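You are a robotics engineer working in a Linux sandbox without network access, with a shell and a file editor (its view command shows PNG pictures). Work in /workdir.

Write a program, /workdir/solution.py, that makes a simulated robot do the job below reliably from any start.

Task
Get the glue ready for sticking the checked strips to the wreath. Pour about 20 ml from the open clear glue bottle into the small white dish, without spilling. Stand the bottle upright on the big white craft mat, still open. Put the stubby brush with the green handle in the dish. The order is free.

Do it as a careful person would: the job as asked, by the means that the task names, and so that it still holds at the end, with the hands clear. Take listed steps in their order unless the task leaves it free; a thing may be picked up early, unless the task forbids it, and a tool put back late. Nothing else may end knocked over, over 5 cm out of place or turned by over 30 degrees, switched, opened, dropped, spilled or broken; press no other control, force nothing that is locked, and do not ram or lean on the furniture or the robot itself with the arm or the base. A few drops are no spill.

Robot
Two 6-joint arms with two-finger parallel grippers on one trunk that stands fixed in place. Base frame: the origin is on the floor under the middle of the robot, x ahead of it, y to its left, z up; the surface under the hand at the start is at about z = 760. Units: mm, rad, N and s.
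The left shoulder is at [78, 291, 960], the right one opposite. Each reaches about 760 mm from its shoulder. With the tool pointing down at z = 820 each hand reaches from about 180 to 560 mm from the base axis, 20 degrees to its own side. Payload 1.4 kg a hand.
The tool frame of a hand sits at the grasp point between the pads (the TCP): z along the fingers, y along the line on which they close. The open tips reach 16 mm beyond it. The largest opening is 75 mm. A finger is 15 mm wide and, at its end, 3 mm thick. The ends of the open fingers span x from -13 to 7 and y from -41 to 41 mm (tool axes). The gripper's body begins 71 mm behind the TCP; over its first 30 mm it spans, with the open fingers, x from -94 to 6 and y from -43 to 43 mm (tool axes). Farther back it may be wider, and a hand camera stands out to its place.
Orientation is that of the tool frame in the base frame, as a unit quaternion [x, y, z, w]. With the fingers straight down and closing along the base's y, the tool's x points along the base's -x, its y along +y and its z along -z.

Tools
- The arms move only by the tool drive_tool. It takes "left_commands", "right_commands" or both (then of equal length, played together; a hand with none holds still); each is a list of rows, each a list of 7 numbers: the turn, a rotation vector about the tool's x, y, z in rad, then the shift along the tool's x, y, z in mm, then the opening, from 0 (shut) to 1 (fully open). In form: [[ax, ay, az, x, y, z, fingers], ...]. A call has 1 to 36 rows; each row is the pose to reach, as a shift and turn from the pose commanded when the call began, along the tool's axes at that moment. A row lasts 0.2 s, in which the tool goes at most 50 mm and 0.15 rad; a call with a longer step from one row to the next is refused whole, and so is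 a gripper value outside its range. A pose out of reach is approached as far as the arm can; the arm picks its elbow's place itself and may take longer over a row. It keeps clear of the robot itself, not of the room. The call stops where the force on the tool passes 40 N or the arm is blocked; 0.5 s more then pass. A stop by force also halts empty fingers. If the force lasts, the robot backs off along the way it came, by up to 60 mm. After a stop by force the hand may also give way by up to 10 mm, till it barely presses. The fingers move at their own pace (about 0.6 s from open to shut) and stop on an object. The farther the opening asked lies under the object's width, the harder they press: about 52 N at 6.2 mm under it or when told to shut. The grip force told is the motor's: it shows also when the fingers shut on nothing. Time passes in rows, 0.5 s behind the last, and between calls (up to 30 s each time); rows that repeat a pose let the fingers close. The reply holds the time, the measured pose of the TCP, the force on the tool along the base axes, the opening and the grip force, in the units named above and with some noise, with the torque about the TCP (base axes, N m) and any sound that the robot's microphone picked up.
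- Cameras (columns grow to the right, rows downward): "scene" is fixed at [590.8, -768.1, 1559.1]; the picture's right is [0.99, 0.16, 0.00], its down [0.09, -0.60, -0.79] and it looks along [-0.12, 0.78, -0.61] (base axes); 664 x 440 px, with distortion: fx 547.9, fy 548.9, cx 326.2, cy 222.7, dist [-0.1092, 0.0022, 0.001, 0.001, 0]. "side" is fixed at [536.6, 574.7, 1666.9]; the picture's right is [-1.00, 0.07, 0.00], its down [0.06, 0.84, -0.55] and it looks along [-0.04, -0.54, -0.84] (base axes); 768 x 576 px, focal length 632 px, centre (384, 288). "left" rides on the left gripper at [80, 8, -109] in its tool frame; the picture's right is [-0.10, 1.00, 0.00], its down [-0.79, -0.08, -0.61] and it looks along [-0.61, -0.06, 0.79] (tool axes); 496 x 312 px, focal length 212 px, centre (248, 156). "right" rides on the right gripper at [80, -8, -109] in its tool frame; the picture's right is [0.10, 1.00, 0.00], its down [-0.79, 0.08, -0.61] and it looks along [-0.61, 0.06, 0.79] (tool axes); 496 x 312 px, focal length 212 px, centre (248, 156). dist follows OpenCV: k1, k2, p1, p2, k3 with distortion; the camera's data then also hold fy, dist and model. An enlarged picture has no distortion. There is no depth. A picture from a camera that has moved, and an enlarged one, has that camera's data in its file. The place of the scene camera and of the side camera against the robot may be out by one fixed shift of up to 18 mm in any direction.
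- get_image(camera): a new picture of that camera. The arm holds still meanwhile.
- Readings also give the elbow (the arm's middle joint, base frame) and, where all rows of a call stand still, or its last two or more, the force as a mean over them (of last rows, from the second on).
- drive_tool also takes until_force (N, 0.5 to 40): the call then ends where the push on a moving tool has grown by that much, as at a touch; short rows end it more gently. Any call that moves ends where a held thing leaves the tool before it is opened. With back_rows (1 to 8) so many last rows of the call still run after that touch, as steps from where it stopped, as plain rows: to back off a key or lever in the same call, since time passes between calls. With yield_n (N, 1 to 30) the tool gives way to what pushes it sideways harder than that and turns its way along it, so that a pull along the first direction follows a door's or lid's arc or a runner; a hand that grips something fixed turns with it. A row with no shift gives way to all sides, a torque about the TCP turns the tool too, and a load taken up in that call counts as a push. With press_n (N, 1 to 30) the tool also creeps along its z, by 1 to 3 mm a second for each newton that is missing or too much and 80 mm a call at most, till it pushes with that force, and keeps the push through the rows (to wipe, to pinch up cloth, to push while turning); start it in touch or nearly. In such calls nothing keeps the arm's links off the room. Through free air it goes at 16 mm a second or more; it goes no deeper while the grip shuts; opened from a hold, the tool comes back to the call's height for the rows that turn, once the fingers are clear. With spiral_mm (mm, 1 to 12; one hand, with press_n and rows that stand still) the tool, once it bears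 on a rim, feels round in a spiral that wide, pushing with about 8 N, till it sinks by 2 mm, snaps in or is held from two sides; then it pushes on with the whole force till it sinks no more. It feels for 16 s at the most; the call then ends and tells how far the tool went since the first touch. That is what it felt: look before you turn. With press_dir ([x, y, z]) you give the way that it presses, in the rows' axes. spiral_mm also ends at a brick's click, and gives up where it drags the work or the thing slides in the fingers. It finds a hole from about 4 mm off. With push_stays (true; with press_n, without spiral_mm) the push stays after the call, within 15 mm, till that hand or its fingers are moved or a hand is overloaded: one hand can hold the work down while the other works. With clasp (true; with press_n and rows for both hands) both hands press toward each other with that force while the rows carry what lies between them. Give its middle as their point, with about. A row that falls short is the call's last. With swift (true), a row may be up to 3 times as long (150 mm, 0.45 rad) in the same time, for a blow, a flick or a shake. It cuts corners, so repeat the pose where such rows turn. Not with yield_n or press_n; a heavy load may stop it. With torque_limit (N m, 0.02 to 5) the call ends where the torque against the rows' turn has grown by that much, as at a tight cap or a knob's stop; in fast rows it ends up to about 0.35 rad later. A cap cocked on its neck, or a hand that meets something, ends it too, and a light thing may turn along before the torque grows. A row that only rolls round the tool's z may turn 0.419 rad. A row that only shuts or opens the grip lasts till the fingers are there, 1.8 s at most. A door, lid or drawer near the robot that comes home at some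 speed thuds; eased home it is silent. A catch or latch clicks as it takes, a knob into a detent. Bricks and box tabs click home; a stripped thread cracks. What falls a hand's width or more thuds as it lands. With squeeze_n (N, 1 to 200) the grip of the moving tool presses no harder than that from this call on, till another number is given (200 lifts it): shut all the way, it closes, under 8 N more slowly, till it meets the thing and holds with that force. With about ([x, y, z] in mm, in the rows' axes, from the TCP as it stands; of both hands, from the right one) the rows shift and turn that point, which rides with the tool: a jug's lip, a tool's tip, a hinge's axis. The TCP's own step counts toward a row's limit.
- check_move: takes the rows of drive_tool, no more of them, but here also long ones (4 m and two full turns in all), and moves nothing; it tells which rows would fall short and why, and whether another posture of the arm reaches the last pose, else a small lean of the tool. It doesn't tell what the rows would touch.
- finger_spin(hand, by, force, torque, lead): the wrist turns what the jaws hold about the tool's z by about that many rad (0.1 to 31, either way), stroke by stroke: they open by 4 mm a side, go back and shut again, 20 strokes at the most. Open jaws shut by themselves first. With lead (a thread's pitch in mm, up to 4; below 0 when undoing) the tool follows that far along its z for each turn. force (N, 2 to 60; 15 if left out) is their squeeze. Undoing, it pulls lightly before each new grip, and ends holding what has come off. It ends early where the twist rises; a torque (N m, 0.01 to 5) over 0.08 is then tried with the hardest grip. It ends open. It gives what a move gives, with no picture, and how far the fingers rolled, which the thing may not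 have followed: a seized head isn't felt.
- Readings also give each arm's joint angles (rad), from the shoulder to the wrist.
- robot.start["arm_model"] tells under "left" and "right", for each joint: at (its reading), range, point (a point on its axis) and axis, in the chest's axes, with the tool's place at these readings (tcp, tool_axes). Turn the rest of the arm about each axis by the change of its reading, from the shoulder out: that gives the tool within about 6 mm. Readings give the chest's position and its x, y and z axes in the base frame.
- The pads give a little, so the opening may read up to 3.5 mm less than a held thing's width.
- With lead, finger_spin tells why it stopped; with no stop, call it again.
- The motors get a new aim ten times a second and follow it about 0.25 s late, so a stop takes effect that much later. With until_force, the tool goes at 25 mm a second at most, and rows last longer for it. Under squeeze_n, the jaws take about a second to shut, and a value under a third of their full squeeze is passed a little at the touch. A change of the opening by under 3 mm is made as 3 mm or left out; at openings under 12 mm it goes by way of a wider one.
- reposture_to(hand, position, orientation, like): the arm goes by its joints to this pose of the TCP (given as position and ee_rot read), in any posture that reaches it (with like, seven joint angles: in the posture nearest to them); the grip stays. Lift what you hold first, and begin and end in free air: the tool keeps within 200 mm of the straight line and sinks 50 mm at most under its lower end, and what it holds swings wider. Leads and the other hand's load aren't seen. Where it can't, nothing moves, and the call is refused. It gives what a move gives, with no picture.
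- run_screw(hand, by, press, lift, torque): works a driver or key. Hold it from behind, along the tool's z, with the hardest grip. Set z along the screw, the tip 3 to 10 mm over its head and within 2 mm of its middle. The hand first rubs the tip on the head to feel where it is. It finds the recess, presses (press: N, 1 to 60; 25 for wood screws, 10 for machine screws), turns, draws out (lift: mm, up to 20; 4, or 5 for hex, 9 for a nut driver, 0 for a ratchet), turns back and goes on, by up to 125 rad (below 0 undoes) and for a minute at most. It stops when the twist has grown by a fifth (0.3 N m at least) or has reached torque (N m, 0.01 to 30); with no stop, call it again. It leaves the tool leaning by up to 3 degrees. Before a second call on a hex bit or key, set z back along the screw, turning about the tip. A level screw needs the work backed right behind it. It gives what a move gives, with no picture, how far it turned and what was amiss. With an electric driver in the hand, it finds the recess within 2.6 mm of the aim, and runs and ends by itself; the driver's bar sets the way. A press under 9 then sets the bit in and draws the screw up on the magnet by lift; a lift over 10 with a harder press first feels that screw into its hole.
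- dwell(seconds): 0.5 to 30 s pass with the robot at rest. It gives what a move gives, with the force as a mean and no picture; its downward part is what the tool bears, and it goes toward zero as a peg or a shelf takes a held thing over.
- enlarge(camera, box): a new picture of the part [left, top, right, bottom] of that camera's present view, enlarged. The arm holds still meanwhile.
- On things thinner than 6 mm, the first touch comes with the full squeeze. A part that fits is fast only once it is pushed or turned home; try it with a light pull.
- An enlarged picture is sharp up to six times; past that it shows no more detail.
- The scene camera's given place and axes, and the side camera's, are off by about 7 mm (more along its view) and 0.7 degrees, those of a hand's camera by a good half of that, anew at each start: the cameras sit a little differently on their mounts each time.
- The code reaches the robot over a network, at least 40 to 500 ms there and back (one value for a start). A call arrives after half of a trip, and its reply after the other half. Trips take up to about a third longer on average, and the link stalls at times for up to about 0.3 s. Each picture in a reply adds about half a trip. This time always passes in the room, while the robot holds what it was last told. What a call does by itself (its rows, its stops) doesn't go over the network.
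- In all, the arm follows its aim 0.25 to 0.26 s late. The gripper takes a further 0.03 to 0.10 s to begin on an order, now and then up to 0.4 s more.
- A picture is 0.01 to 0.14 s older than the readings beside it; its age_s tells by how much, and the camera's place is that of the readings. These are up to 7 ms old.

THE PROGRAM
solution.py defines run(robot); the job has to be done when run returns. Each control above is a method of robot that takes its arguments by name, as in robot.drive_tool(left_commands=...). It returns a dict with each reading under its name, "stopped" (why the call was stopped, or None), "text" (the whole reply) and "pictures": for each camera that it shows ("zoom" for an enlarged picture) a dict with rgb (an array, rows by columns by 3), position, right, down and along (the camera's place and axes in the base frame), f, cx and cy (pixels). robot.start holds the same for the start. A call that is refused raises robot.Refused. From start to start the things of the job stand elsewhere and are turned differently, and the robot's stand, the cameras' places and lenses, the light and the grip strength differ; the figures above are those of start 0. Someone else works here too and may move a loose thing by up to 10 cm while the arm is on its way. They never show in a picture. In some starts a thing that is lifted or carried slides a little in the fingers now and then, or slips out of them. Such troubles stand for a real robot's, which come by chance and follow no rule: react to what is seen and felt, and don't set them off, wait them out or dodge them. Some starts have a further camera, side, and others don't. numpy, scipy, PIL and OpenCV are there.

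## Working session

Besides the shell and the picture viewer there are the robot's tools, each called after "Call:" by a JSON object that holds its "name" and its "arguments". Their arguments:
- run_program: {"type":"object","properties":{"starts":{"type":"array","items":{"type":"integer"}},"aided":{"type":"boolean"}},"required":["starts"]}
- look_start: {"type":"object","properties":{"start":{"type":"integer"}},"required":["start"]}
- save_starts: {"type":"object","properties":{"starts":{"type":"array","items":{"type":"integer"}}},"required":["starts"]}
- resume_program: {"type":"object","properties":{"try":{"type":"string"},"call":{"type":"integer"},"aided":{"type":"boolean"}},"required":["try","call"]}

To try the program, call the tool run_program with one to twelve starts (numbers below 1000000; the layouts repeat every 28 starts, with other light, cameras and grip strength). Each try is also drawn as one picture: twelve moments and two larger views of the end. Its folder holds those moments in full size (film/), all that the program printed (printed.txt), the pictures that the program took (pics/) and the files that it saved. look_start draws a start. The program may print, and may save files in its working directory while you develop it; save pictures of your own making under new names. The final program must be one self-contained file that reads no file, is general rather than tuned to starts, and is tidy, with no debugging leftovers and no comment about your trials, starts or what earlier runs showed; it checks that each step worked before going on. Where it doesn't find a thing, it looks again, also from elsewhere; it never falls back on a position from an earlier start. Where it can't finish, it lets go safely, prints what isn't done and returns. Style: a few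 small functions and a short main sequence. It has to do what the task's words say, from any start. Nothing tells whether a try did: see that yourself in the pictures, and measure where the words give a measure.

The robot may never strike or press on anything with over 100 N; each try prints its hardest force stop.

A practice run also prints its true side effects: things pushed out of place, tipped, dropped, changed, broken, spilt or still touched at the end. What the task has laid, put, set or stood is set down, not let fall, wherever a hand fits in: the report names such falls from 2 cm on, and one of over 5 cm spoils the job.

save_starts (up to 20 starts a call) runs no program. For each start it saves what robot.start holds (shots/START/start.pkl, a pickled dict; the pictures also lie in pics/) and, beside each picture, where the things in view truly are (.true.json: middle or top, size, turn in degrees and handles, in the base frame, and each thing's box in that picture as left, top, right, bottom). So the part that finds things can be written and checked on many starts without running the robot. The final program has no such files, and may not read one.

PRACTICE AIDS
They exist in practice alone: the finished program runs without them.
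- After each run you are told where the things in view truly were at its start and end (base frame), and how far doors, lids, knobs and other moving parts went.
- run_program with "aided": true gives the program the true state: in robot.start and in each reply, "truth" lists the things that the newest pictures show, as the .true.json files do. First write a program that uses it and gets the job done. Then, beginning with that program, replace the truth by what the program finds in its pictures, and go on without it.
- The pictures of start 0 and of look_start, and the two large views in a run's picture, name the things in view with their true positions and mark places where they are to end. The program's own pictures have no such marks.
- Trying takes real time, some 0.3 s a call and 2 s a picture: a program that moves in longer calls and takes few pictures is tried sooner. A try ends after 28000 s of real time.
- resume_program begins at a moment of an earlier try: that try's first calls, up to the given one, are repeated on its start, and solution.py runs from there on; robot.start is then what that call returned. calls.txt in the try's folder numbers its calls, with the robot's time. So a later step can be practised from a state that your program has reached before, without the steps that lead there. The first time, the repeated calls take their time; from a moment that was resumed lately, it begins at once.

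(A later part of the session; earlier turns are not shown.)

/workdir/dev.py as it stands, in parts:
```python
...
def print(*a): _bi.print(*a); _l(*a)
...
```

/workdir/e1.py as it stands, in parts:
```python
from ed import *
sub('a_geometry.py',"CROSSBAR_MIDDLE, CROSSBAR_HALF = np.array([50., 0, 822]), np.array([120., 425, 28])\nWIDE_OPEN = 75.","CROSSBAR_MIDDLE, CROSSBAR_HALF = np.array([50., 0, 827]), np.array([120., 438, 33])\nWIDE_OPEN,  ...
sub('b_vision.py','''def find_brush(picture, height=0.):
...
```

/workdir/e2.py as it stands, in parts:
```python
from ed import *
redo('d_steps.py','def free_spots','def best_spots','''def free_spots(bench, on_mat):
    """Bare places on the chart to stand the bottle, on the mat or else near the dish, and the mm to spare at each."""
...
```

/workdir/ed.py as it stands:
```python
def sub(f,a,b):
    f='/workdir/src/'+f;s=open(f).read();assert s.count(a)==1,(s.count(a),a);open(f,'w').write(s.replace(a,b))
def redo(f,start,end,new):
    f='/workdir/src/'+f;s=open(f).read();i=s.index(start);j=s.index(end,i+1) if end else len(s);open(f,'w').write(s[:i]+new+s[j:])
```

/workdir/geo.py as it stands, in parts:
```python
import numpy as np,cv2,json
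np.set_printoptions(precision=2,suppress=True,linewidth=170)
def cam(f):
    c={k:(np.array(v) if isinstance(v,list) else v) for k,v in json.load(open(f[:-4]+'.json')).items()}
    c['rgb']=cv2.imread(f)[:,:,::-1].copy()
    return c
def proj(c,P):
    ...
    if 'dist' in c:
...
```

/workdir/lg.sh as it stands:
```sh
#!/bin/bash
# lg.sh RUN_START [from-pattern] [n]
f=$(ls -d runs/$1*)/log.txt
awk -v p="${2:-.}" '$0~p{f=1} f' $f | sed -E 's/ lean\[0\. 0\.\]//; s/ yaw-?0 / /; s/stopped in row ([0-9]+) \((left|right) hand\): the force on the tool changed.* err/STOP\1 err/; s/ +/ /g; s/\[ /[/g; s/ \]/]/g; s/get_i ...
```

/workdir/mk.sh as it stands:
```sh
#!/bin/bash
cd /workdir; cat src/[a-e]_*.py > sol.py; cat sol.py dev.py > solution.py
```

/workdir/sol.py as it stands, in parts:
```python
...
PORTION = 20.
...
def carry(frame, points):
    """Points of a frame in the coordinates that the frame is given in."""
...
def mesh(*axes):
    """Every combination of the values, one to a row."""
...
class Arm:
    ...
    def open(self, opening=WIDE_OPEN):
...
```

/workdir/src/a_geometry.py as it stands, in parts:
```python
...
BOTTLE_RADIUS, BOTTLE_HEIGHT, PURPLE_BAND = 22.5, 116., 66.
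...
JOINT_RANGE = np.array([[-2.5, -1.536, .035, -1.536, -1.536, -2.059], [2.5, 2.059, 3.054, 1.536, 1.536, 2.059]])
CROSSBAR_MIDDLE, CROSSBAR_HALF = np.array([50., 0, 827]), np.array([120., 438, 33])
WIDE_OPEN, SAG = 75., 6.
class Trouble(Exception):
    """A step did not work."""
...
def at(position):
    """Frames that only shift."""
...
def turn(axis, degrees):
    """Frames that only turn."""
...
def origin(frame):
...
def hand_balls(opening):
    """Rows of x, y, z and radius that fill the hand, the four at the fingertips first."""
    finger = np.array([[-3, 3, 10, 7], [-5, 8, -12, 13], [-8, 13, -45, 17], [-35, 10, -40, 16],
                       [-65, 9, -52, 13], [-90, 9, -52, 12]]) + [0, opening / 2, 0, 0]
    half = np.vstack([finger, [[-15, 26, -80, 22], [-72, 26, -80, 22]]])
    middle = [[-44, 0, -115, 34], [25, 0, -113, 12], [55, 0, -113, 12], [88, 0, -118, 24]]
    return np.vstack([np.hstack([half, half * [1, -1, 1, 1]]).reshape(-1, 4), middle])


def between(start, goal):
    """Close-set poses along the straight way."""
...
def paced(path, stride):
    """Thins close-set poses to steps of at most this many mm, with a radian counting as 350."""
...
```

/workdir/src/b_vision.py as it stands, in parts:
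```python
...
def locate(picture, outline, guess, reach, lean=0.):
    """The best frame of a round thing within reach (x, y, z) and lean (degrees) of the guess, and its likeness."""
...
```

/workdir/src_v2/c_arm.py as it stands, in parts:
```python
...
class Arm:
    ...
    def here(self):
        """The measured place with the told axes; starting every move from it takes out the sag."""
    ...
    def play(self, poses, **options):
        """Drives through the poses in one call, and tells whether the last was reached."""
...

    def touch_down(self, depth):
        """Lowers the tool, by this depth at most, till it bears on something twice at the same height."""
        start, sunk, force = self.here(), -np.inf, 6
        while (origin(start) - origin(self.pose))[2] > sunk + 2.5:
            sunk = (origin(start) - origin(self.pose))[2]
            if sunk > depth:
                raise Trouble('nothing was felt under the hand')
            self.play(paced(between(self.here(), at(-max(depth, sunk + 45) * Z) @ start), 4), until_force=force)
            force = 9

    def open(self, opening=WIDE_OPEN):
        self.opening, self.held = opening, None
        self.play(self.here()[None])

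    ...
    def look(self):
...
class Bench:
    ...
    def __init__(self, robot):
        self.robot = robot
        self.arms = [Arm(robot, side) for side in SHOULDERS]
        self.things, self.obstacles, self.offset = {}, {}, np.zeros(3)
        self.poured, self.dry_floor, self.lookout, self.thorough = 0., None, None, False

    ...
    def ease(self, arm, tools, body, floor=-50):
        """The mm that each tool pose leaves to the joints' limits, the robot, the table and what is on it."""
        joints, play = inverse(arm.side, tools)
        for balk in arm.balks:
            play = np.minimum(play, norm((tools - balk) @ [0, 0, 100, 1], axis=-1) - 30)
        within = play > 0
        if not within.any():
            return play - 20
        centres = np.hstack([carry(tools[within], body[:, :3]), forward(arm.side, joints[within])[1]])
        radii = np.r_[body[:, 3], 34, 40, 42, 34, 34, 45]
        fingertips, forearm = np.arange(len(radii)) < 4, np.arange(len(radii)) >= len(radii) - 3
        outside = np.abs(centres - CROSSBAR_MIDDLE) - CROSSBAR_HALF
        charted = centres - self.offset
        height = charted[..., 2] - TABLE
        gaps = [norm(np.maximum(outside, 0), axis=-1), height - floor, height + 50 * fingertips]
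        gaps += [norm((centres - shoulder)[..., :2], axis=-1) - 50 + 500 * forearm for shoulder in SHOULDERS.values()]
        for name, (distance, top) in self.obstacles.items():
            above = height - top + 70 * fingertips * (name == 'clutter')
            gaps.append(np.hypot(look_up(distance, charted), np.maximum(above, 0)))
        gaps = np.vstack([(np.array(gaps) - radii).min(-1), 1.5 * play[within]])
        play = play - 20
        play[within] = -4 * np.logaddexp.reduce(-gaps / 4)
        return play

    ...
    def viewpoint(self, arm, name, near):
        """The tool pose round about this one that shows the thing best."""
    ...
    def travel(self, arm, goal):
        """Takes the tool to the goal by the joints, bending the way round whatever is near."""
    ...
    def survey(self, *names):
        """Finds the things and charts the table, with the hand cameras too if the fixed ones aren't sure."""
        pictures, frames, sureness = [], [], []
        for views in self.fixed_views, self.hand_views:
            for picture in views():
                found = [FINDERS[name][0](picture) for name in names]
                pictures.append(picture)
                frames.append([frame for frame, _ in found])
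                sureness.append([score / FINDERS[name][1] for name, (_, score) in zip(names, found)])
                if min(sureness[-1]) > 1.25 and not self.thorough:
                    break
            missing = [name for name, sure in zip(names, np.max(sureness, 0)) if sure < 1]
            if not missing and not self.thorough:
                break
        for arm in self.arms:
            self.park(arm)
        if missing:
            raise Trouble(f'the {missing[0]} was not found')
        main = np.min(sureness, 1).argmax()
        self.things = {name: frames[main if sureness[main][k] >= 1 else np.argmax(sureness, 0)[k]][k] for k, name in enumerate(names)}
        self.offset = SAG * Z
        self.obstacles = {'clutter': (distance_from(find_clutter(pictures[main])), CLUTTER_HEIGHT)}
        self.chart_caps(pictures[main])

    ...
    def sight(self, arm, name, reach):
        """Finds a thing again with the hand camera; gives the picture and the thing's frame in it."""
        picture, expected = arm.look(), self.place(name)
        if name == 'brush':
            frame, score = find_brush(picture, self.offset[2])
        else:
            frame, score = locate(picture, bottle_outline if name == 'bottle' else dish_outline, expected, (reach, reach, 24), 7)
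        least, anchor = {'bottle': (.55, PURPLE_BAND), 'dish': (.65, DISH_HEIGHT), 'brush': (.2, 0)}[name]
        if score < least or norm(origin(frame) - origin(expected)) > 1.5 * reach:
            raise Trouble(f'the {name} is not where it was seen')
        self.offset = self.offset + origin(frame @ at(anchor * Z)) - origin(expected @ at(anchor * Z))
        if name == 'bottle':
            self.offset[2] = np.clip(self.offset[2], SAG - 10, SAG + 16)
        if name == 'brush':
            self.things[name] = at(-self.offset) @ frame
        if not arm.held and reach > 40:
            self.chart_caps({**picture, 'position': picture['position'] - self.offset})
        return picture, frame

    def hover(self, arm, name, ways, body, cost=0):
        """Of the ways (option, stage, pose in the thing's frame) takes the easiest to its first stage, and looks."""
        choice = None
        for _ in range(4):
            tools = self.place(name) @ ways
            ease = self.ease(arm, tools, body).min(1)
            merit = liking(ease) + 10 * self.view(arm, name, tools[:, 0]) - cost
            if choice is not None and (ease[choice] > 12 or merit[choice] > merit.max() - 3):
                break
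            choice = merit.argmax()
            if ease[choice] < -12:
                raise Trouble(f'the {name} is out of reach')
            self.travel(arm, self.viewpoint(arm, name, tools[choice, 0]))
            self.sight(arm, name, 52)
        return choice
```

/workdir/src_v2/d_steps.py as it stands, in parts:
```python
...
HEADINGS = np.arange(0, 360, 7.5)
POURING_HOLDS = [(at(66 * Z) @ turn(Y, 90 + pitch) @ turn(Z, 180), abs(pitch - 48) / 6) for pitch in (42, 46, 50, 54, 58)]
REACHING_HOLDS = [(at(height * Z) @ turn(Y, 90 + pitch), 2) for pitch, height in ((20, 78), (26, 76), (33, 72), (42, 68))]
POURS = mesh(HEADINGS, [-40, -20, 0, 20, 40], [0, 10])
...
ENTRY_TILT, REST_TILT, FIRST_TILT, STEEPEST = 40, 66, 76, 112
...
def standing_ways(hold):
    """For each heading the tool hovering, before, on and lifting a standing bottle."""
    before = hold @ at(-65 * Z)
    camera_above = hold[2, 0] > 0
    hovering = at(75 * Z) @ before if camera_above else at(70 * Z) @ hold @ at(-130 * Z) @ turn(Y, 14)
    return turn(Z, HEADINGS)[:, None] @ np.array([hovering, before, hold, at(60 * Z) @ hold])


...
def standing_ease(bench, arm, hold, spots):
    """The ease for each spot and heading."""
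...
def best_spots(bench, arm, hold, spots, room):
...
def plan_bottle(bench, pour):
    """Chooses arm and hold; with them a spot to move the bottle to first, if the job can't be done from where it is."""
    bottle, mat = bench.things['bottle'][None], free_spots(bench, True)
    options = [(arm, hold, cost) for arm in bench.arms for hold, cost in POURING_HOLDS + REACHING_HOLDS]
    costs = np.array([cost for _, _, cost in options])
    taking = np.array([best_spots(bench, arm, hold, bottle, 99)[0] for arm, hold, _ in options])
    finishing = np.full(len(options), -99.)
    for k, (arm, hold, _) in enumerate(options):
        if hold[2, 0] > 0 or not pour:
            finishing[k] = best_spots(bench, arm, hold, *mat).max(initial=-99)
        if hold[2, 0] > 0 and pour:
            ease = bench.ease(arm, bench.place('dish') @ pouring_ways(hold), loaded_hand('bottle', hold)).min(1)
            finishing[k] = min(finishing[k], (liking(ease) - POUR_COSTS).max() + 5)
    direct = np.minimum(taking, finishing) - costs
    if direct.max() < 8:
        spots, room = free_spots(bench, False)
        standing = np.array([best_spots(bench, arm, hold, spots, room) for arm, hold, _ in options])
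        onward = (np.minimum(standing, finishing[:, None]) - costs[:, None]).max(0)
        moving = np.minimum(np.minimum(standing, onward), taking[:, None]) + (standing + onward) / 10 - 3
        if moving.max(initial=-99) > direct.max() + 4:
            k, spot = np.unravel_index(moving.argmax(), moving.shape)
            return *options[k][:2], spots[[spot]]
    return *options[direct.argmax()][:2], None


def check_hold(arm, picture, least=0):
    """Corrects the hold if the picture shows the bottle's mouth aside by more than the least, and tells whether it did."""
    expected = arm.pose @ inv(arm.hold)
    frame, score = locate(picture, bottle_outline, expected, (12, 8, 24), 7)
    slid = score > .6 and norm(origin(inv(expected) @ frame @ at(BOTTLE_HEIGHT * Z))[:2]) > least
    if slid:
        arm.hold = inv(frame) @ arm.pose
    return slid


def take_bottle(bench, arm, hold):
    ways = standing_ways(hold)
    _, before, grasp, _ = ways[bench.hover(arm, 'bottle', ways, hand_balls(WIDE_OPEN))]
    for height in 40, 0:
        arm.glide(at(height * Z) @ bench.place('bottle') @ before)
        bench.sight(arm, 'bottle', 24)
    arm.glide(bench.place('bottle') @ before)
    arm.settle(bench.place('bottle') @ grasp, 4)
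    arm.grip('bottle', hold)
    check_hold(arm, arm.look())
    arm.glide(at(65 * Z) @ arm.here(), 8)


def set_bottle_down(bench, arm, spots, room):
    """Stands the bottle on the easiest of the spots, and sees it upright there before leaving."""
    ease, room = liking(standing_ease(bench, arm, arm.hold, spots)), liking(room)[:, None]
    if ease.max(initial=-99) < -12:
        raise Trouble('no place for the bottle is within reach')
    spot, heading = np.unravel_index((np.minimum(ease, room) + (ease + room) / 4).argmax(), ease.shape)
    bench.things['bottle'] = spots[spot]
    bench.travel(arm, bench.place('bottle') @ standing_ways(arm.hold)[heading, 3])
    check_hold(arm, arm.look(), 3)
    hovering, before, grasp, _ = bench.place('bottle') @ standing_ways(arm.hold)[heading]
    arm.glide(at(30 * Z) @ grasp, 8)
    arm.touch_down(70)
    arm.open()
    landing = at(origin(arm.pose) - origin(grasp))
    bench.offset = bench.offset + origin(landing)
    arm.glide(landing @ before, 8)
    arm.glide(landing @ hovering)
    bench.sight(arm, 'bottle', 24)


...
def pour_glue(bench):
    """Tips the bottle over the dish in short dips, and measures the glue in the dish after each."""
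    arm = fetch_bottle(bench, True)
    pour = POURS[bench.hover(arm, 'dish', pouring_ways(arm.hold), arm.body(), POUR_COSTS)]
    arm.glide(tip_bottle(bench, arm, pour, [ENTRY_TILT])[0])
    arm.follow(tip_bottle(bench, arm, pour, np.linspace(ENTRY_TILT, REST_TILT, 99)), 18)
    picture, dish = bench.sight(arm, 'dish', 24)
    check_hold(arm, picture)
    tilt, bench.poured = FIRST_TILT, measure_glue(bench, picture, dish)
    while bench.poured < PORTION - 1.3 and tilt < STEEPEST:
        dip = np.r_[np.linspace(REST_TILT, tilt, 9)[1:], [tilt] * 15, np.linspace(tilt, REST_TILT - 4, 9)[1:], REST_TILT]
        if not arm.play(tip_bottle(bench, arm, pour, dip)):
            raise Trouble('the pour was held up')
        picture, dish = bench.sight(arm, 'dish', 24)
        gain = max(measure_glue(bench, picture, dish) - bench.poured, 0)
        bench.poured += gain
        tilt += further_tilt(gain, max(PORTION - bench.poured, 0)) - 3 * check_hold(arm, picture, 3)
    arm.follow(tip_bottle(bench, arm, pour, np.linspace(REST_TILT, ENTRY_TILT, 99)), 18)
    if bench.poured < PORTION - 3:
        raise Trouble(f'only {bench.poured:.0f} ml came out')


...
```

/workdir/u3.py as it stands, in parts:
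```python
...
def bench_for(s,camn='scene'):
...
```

View /workdir/v/b.png

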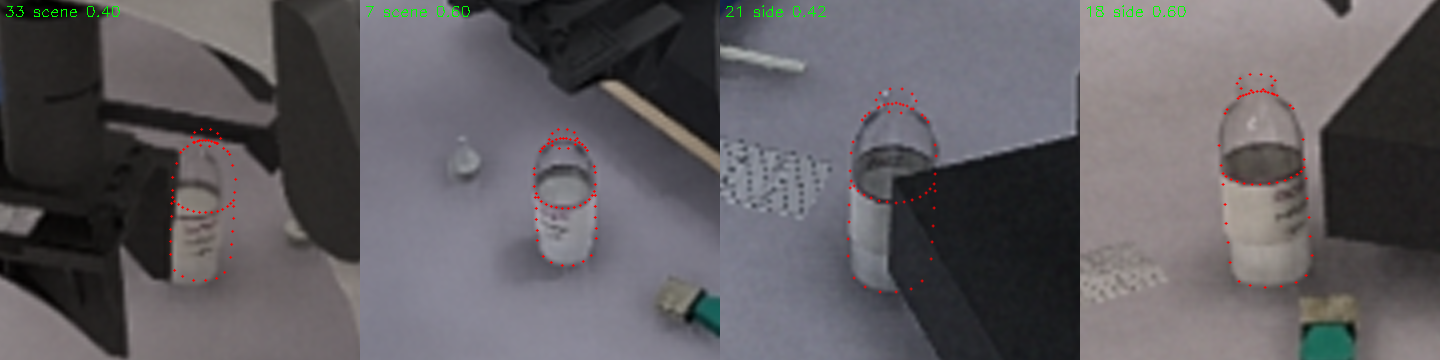

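```bash
cd /workdir && cat > x1.py <<'E'
from dv import *
import json
D=json.load(open(glob.glob('runs/012*/checks.json')[0]))
T=[];B=[];O=[]
for t,op,n,txt in D:
    if 'body' in txt and (n==2 and not 'short: row 2 (' in txt): continue
    if 'body' not in txt and 'every' not in txt: continue
    T.append(t);B.append('body' in txt);O.append(op)
T=np.array(T);B=np.array(B);O=np.array(O)
# hand as boxes: distance by dense surface points
g=np.linspace(0,1,7);U=mesh(g,g,g);U=U[((U==0)|(U==1)).sum(1)>=2]
def boxpts(lo,hi): return np.array(lo)+U*(np.array(hi)-lo)
def gap(p):
    lo=np.array([-70,-p[1],p[2]]);hi=np.array([p[0],p[1],p[3]]);out=np.zeros(len(T))
    for op,k in (50,p[4]),(75,p[5]):
        h=k/2;s=np.linspace(0,1,8)[:,None]
        tip=np.array([[-13,h,16],[7,h,16],[-13,h+3,16],[7,h+3,16]]);root=np.array([[p[6],h,-55],[p[7],h,-55],[p[6],h+p[8],-55],[p[7],h+p[8],-55]])
        f=np.vstack([tip*(1-a)+root*a for a in np.linspace(0,1,8)]);f=np.vstack([f,f*[1,-1,1]])
        P=np.vstack([f,boxpts([p[9],-p[10],-105],[p[11],p[10],p[12]]),boxpts([p[13]-20,-p[14],p[15]-25],[p[13],p[14],p[15]])])
        C=carry(T[O==op],P);d=np.maximum(lo-C,C-hi);out[O==op]=(norm(np.maximum(d,0),axis=-1)+np.minimum(d.max(-1),0)).min(1)
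    return out-p[16]
p0=np.array([155,425,800,855,50,75,-60,7,25,-94,43,6,-71,100,20,-100,10.])
def loss(p): g=gap(p);return np.logaddexp(0,np.where(B,g,-g)/1.).sum()+.004*((p-p0)**2).sum()
r=optimize.minimize(loss,p0,method='L-BFGS-B',options=dict(eps=.3,maxiter=80));p=r.x;g=gap(p)
print(round(r.fun),p.round(),'wrong',(B&(g>0)).sum(),(~B&(g<0)).sum(),np.sort(g[B])[-8:],np.sort(g[~B])[:8])
E
time python x1.py
```

```text
206 [ 147.  424.  801.  854.   45.   76.  -65.    6.   25.  -94.   46.    2.  -60.   85.    4. -114.   17.] wrong 24 24 [ 6.66  6.82  6.95  7.13  7.3   7.4   8.45 11.19] [-14.43 -11.6   -8.05  -8.04  -7.86  -6.96  -6.76  -3.45]
real	0m28.204s
user	0m25.226s
sys	0m5.345s
```

```bash
cd /workdir && python - <<'E'
from ed import *
sub('a_geometry.py',"np.array([50., 0, 827]), np.array([120., 438, 33])","np.array([45., 0, 827]), np.array([115., 436, 37])")
sub('a_geometry.py',"[[-15, 26, -80, 22], [-72, 26, -80, 22]]","[[-15, 27, -82, 26], [-72, 27, -82, 26]]")
sub('a_geometry.py',"[88, 0, -118, 24]","[86, 0, -118, 21]")
sub('c_arm.py',"gaps = [norm(np.maximum(outside, 0), axis=-1), height","gaps = [norm(np.maximum(outside, 0), axis=-1) - 5 * fingertips, height")
redo('c_arm.py','    def touch_down(','    def open(','''    def touch_down(self, depth):
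        """Lowers the tool, by this depth at most, till it bears on something twice at the same height."""
        start, sunk = self.here(), -99
        for force in 6, 9, 9, 11, 13, 15, 17:
            self.play(paced(between(self.here(), at(-max(depth, sunk + 45) * Z) @ start), 4), until_force=force)
            before, sunk = sunk, (origin(start) - origin(self.pose))[2]
            if sunk > depth:
                break
            if sunk < before + 2.5 and (sunk > 8 or force > 12):
                return
        raise Trouble('nothing was felt under the hand')

''')
sub('c_arm.py',"self.things, self.obstacles, self.offset = {}, {}, np.zeros(3)","self.things, self.obstacles, self.offset, self.eye = {}, {}, np.zeros(3), np.zeros(3)")
sub('c_arm.py',"        self.offset = SAG * Z\n","""        same_eye, self.eye = np.allclose(self.eye, pictures[main]['position']), pictures[main]['position']
        self.offset = SAG * Z + same_eye * self.offset * (X + Y)
""")
redo('c_arm.py',"        if score < least or norm","        if not arm.held and reach > 40","""        if score < least or norm(origin(frame) - origin(expected)) > 1.5 * reach:
            self.eye = np.zeros(3)
            raise Trouble(f'the {name} is not where it was seen')
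        shift = origin(frame @ at(anchor * Z)) - origin(expected @ at(anchor * Z))
        moved = shift * (X + Y) * (norm((self.offset + shift)[:2]) > 42)
        self.offset = self.offset + shift - moved
        if name == 'bottle':
            self.offset[2] = np.clip(self.offset[2], SAG - 12, SAG + 16)
        self.things[name] = at(-self.offset) @ frame if name == 'brush' else at(moved) @ self.things[name]
""")
sub('c_arm.py',"""            choice = merit.argmax()
            if ease[choice] < -12:
                raise Trouble(f'the {name} is out of reach')
            self.travel(arm, self.viewpoint(arm, name, tools[choice, 0]))
            self.sight(arm, name, 52)
        return choice
""","""            choice = merit.argmax()
            self.travel(arm, self.viewpoint(arm, name, tools[choice, 0]))
            self.sight(arm, name, 52)
        if ease[choice] < -14:
            raise Trouble(f'the {name} is out of reach')
        return choice
""")
sub('d_steps.py',"REACHING_HOLDS = [(at(height * Z) @ turn(Y, 90 + pitch), 2) for pitch, height in ((20, 78), (26, 76), (33, 72), (42, 68))]",
"""MOVING_HOLDS = [(at(height * Z) @ turn(Y, 90 + pitch), 2)
                for pitch, height in ((20, 78), (26, 76), (33, 72), (42, 68), (72, 70), (90, 70), (108, 70))]""")
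sub('d_steps.py',"""    camera_above = hold[2, 0] > 0
    hovering = at(75 * Z) @ before if camera_above else at(70 * Z) @ hold @ at(-130 * Z) @ turn(Y, 14)
""","""    camera_below = hold[2, 0] < -.5
    hovering = at(70 * Z) @ hold @ at(-130 * Z) @ turn(Y, 14) if camera_below else at(75 * Z) @ before
""")
sub('d_steps.py',"POURING_HOLDS + REACHING_HOLDS","POURING_HOLDS + MOVING_HOLDS")
sub('d_steps.py',"""        if hold[2, 0] > 0 or not pour:
            finishing[k] = best_spots(bench, arm, hold, *mat).max(initial=-99)
        if hold[2, 0] > 0 and pour:
""","""        camera_above = hold[2, 0] > .5
        if camera_above or not pour:
            finishing[k] = best_spots(bench, arm, hold, *mat).max(initial=-99)
        if camera_above and pour:
""")
redo('d_steps.py','def check_hold(','def take_bottle(','''def check_hold(arm, picture, reach=9):
    """Corrects the hold if the picture shows that the bottle sits otherwise in the fingers, and tells whether it did."""
    expected = arm.pose @ inv(arm.hold)
    frame, score = locate(picture, bottle_outline, expected, (12, 8, reach), 7)
    slid = score > .6 and norm(origin(inv(expected) @ frame @ at(BOTTLE_HEIGHT * Z)) * [1, 1, .6]) > 3
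    if slid:
        arm.hold = inv(frame) @ arm.pose
    return slid


''')
sub('d_steps.py',"    check_hold(arm, arm.look())\n","    check_hold(arm, arm.look(), 22)\n")
sub('d_steps.py',"check_hold(arm, arm.look(), 3)","check_hold(arm, arm.look())")
sub('d_steps.py',"check_hold(arm, picture, 3)","check_hold(arm, picture)")
E
./mk.sh; cat u3.py; ./lg.sh 013_start4 "find_brush" 200 | cut -c1-110 | head -60
```

```text
from dv import *
import sol
class Fake:
    def __init__(s,k): s.start=start(k)
def bench_for(s,camn='scene'):
    b=Bench(Fake(s));T=truth(s);c=sp(s,camn)
    d,_=locate(c,dish_outline,at([*T['glue dish']['centre'][:2],TABLE]),(40,40,0));c['position']=c['position']+np.r_[T['glue dish']['centre'][:2],TABLE]-origin(d)
    b.things={'bottle':at([*T['tacky glue bottle']['centre'][:2],TABLE]),'dish':at([*T['glue dish']['centre'][:2],TABLE]),'mat':at([*T['craft mat']['centre'][:2],TABLE])@turn(Z,T['craft mat']['yaw'])}
    for k in('scene','side'):
        f,sc=find_brush(sp(s,k))
        if sc>.6: b.things['brush']=at(np.r_[T['stubby brush']['centre'][:2],TABLE]-origin(f))@f@at(-17.8*X)
    b.obstacles={'clutter':(distance_from(find_clutter(c)),CLUTTER_HEIGHT)};b.chart_caps(c);b.offset=SAG*Z
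    return b
def pitch(h): return round(np.degrees(np.arcsin(-h[2,2])))
if __name__=='__main__':
  for s in map(int,sys.argv[1:]):
    b=bench_for(s,'side' if s in(18,27) else 'scene');t=time.time();out=f'{s:2d} B{origin(b.things["bottle"])[:2]} D{origin(b.things["dish"])[:2]}'
    for k in range(3):
        arm,hold,spot=plan_bottle(b,True)
        e=standing_ease(b,arm,hold,b.things['bottle'][None])[0]
        out+=f' | {arm.side[0]} p{pitch(hold)}{"R" if hold[2,0]>0 else "N"} take {e.max():.0f}@{HEADINGS[e.argmax()]:.0f}'
        if spot is None: break
        out+=f' to {origin(spot)[0,:2]} {standing_ease(b,arm,hold,spot).max():.0f}';b.things['bottle']=spot[0]
    e=b.ease(arm,b.place('dish')@pouring_ways(hold),loaded_hand('bottle',hold)).min(1);k=(liking(e)-POUR_COSTS).argmax()
    out+=f' pour {e[k]:.0f} {POURS[k]}'
    spots,room=free_spots(b,True);ease=standing_ease(b,arm,hold,spots)
    merit = np.minimum(liking(ease), liking(room)[:, None]) + (liking(ease) + liking(room)[:, None]) / 4
    i,h=np.unravel_index(merit.argmax(), merit.shape)
    out+=f' put {origin(spots[i])[:2]}@{HEADINGS[h]:.0f} {ease[i,h]:.0f} room {room[i]/.7+38:.0f} n{len(spots)}'
    print(out,f'{time.time()-t:.1f}s',flush=True)
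> find_brush 0.89 [208.6 -152.2 760.] yaw-92
> locate dish 1.17 [434. -8. 760.] yaw0
> locate bottle 0.90 [618. -148. 760.] yaw0
55 t170 r 16r [283 -422 969] F [-3 0 -2] w 49.8 err [-1 1 -1] 0.6d
56 t174 r 15r [214 -146 921] F [-1 -3 1] w 49.8 err [4 1 2] 1.0d
57 right
> find_brush 0.98 [202.3 -142.7 766.] yaw-93
> offset [-6.3 9.4 6.] view 1.00
> hover brush right 13 [-20 -7 70 180] ease [25.1 -4.2 -4.3]
58 t177 r 7r [204 -139 830] F [2 0 1] w 49.8 err [0 -1 1] 0.8d
59 right
> find_brush 0.99 [205.4 -137.7 766.] yaw-93
> offset [-3.2 14.5 6.] view 1.00
60 t179 r 2r [204 -135 811] F [-2 -2 1] w 49.8 err [-4 -3 -1] 0.5d
61 t180 r 1r [209 -129 811] F [-1 -1 0] w 49.8 err [2 3 -1] 0.8d
62 t182 r 1r [209 -130 811] F [2 1 -1] w 49.8 err [1 2 -1] 0.8d
63 t182 r 1r [206 -133 810] F [2 3 -2] w 49.8 err [-1 -1 -2] 0.6d
64 t186 r 17r [206 -134 786] F [-1 -3 1] w 49.8 until=6 STOP10 err [-1 0 40] 0.6d
65 t187 r 12r [205 -135 787] F [1 1 0] w 49.8 until=9 STOP5 err [-1 -2 46] 0.6d
66 t188 r 1r [205 -135 787] F [0 1 -1] w 49.8 err [0 0 -3] 0.6d
67 right
> find_brush 0.98 [207.4 -135.2 767.8] yaw-94
> offset [-1.2 17. 7.8] view 1.00
68 t190 r 1r [210 -128 789] F [-3 -5 1] w 49.8 err [1 2 2] 0.9d
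69 t192 r 1r [210 -128 789] F [-2 -2 0] w 29.8 squee=25 err [0 -1 0] 0.5d
70 t195 r 9r [209 -130 849] F [-1 0 -2] w 29.8 err [0 -1 -4] 0.7d
71 t200 r 20r [421 68 898] F [0 0 0] w 29.6 err [-2 2 7] 0.6d
72 right brush[403 70 871]/-165/32
> locate dish 1.29 [424.5 -1.1 764.6] lean[0.4 0.6] yaw-0
> offset [-9.3 7.2 4.6] view 1.00
> hover dish right 23 ease [68.7 6.9]
73 t203 r 6r [431 -3 849] F [6 5 0] w 29.6 err [1 0 -9] 1.1d
74 right brush[414 -3 822]/-165/32
> locate dish 0.86 [423.7 -0.2 761.8] lean[1.3 1.3] yaw-0
> offset [-9.6 8.5 1.8] view 0.83
75 t205 r 2r [446 -1 861] F [-7 -6 -2] w 29.6 err [1 1 10] 0.7d
76 t206 r 2r [446 -2 854] F [0 2 1] w 29.6 err [1 0 3] 0.7d
77 t208 r 5r [446 -1 829] F [0 1 2] w 29.6 err [1 1 0] 1.0d
78 t210 r 3r [447 0 819] F [0 0 2] w 29.6 err [2 2 1] 1.5d
79 t211 r 1r [444 -2 814] F [2 3 2] w 29.6 err [-1 0 -4] 1.0d
80 t212 r 2r [444 -3 814] F [-2 -1 0] w 29.6 err [-1 -1 -4] 1.0d
81 t213 r 2r [443 -4 817] F [-3 -2 -2] w 29.6 err [-2 -2 -1] 0.4d
82 t215 r 1r [442 -3 817] F [0 1 0] w 49.6 err [0 1 0] 0.5d
83 t218 r 8r [440 -6 852] F [1 0 -4] w 49.6 err [-2 -3 -9] 1.2d
84 t220 r 6r [441 -5 919] F [0 -1 -2] w 49.6 err [0 0 -1] 1.2d
85 t221 r 3r [419 -1 933] F [-3 -3 0] w 49.6 err [4 1 18] 0.9d
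86 right dish[418 -2 775]/154/0 brush[427 -1 785]/-170/29
> locate dish 1.00 [414.4 -8.8 760.] lean[0.5 -0.1] yaw0
> brush_is_in_dish True
87 t226 r 13r [398 -444 966] F [3 -1 0] w 49.6 err [0 0 -9] 0.4d
88 t229 r 13r [-14 -512 978] F [-1 -5 3] w 49.6 err [-2 -2 1] 0.4d
The dish holds about 19.7 ml of glue.
89 scene
zoom tacky glue bottle
90 enlarge side bottle[610 -131 820]/-7/0 dish[418 -2 775]/154/0 brush[427 -1 785]/-170/29 mat[734 52 761]/-90
zoom tacky glue bottle
91 enlarge scene bottle[610 -131 820]/-7/0 dish[418 -2 775]/154/0 brush[427 -1 785]/-170/29 mat[734 52 761]/-9
zoom glue dish
92 enlarge side bottle[610 -131 820]/-7/0 dish[418 -2 775]/154/0 brush[427 -1 785]/-170/29 mat[734 52 761]/-90
zoom glue dish
```

```bash
cd /workdir && python - <<'E'
from ed import *
sub('d_steps.py',"""    while bench.poured < PORTION - 1.3 and tilt < STEEPEST:
""","""    for _ in range(40):
        if bench.poured > PORTION - 1.3 or tilt > STEEPEST:
            break
""")
E
./mk.sh; sed -i 's/{"R" if hold\[2,0\]>0 else "N"}/{"R" if hold[2,0]>.01 else "N"}/' u3.py; (python u3.py 18 21 3 0 12 > v/1.txt & python u3.py 14 19 22 9 15 > v/2.txt; wait); cat v/1.txt v/2.txt | sed -E 's/\. / /g; s/ +/ /g'; python - <<'E'
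from u3 import *
for s in 18,21:
  for off in ([14,13,6],[0,20,6],[-15,10,6],[20,-10,6]):
    b=bench_for(s,'side');b.offset=np.array(off,float);arm,hold,spot=plan_bottle(b,True);e=standing_ease(b,arm,hold,b.things['bottle'][None])[0]
    print(s,off,arm.side,pitch(hold),hold[2,0].round(2),f'take {e.max():.0f}@{HEADINGS[e.argmax()]:.0f}',None if spot is None else origin(spot))
E
```

```text
18 B[ 149 -473.] D[ 348 -180.] | r p90N take 30@278 to [ 376 -300.] 34 | r p50R take 31@75 pour 20 [262.5 0 0 ] put [ 376 -552.]@262 32 room 87 n310 6.4s
21 B[ 146 -470.] D[ 378 -195.] | r p90N take 26@278 to [ 320 -328.] 35 | r p50R take 36@68 pour 20 [255 0 0.] put [ 376 -552.]@262 32 room 87 n272 6.3s
 3 B[730 -48.] D[438 -5.] | r p20N take 16@30 to [348 148.] 17 | l p46R take 29@38 pour 20 [225 -20 0.] put [544 316.]@292 28 room 89 n210 4.5s
 0 B[ 399 -186.] D[399 126.] | r p50R take 10@292 pour 20 [142.5 20 0 ] put [ 628 -160.]@315 10 room 60 n321 0.9s
12 B[ 411 -243.] D[344 83.] | r p42R take 13@90 pour 20 [292.5 -20 0 ] put [ 628 -146.]@315 14 room 60 n207 0.7s
14 B[ 456 -138.] D[351 66.] | l p42N take 49@338 to [348 232.] 52 | l p42R take 22@270 pour 18 [52.5 0 0 ] put [642 288.]@60 17 room 74 n331 5.5s
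19 B[642 -16.] D[513 41.] | r p33N take 33@8 to [348 92.] 43 | l p50R take 30@38 pour 20 [75 20 0.] put [544 316.]@292 34 room 89 n323 5.5s
22 B[640 -29.] D[487 -63.] | r p42N take 30@22 to [320 92.] 53 | l p50R take 24@255 pour 18 [82.5 40 0 ] put [544 316.]@292 33 room 89 n266 4.5s
 9 B[429 190.] D[211 163.] | l p54R take 17@68 pour 15 [ 97.5 -40 0 ] put [250 540.]@105 33 room 83 n303 2.3s
15 B[ 417 -203.] D[382 127.] | r p46R take 16@292 pour 16 [315 -20 0.] put [ 628 -160.]@315 12 room 60 n287 0.8s
18 [14, 13, 6] right 90 -0.0 take 27@292 [[ 376. -300.  760.]]
18 [0, 20, 6] right 90 -0.0 take 15@285 [[ 348. -328.  760.]]
18 [-15, 10, 6] right 90 -0.0 take 15@278 [[ 348. -328.  760.]]
18 [20, -10, 6] right 72 -0.31 take 29@278 [[460. -76. 760.]]
21 [14, 13, 6] right 90 -0.0 take 24@292 [[ 320. -356.  760.]]
21 [0, 20, 6] right 90 -0.0 take 12@285 [[ 320. -356.  760.]]
21 [-15, 10, 6] right 90 -0.0 take 11@270 [[ 320. -356.  760.]]
21 [20, -10, 6] right 90 -0.0 take 35@292 [[ 320. -356.  760.]]
```

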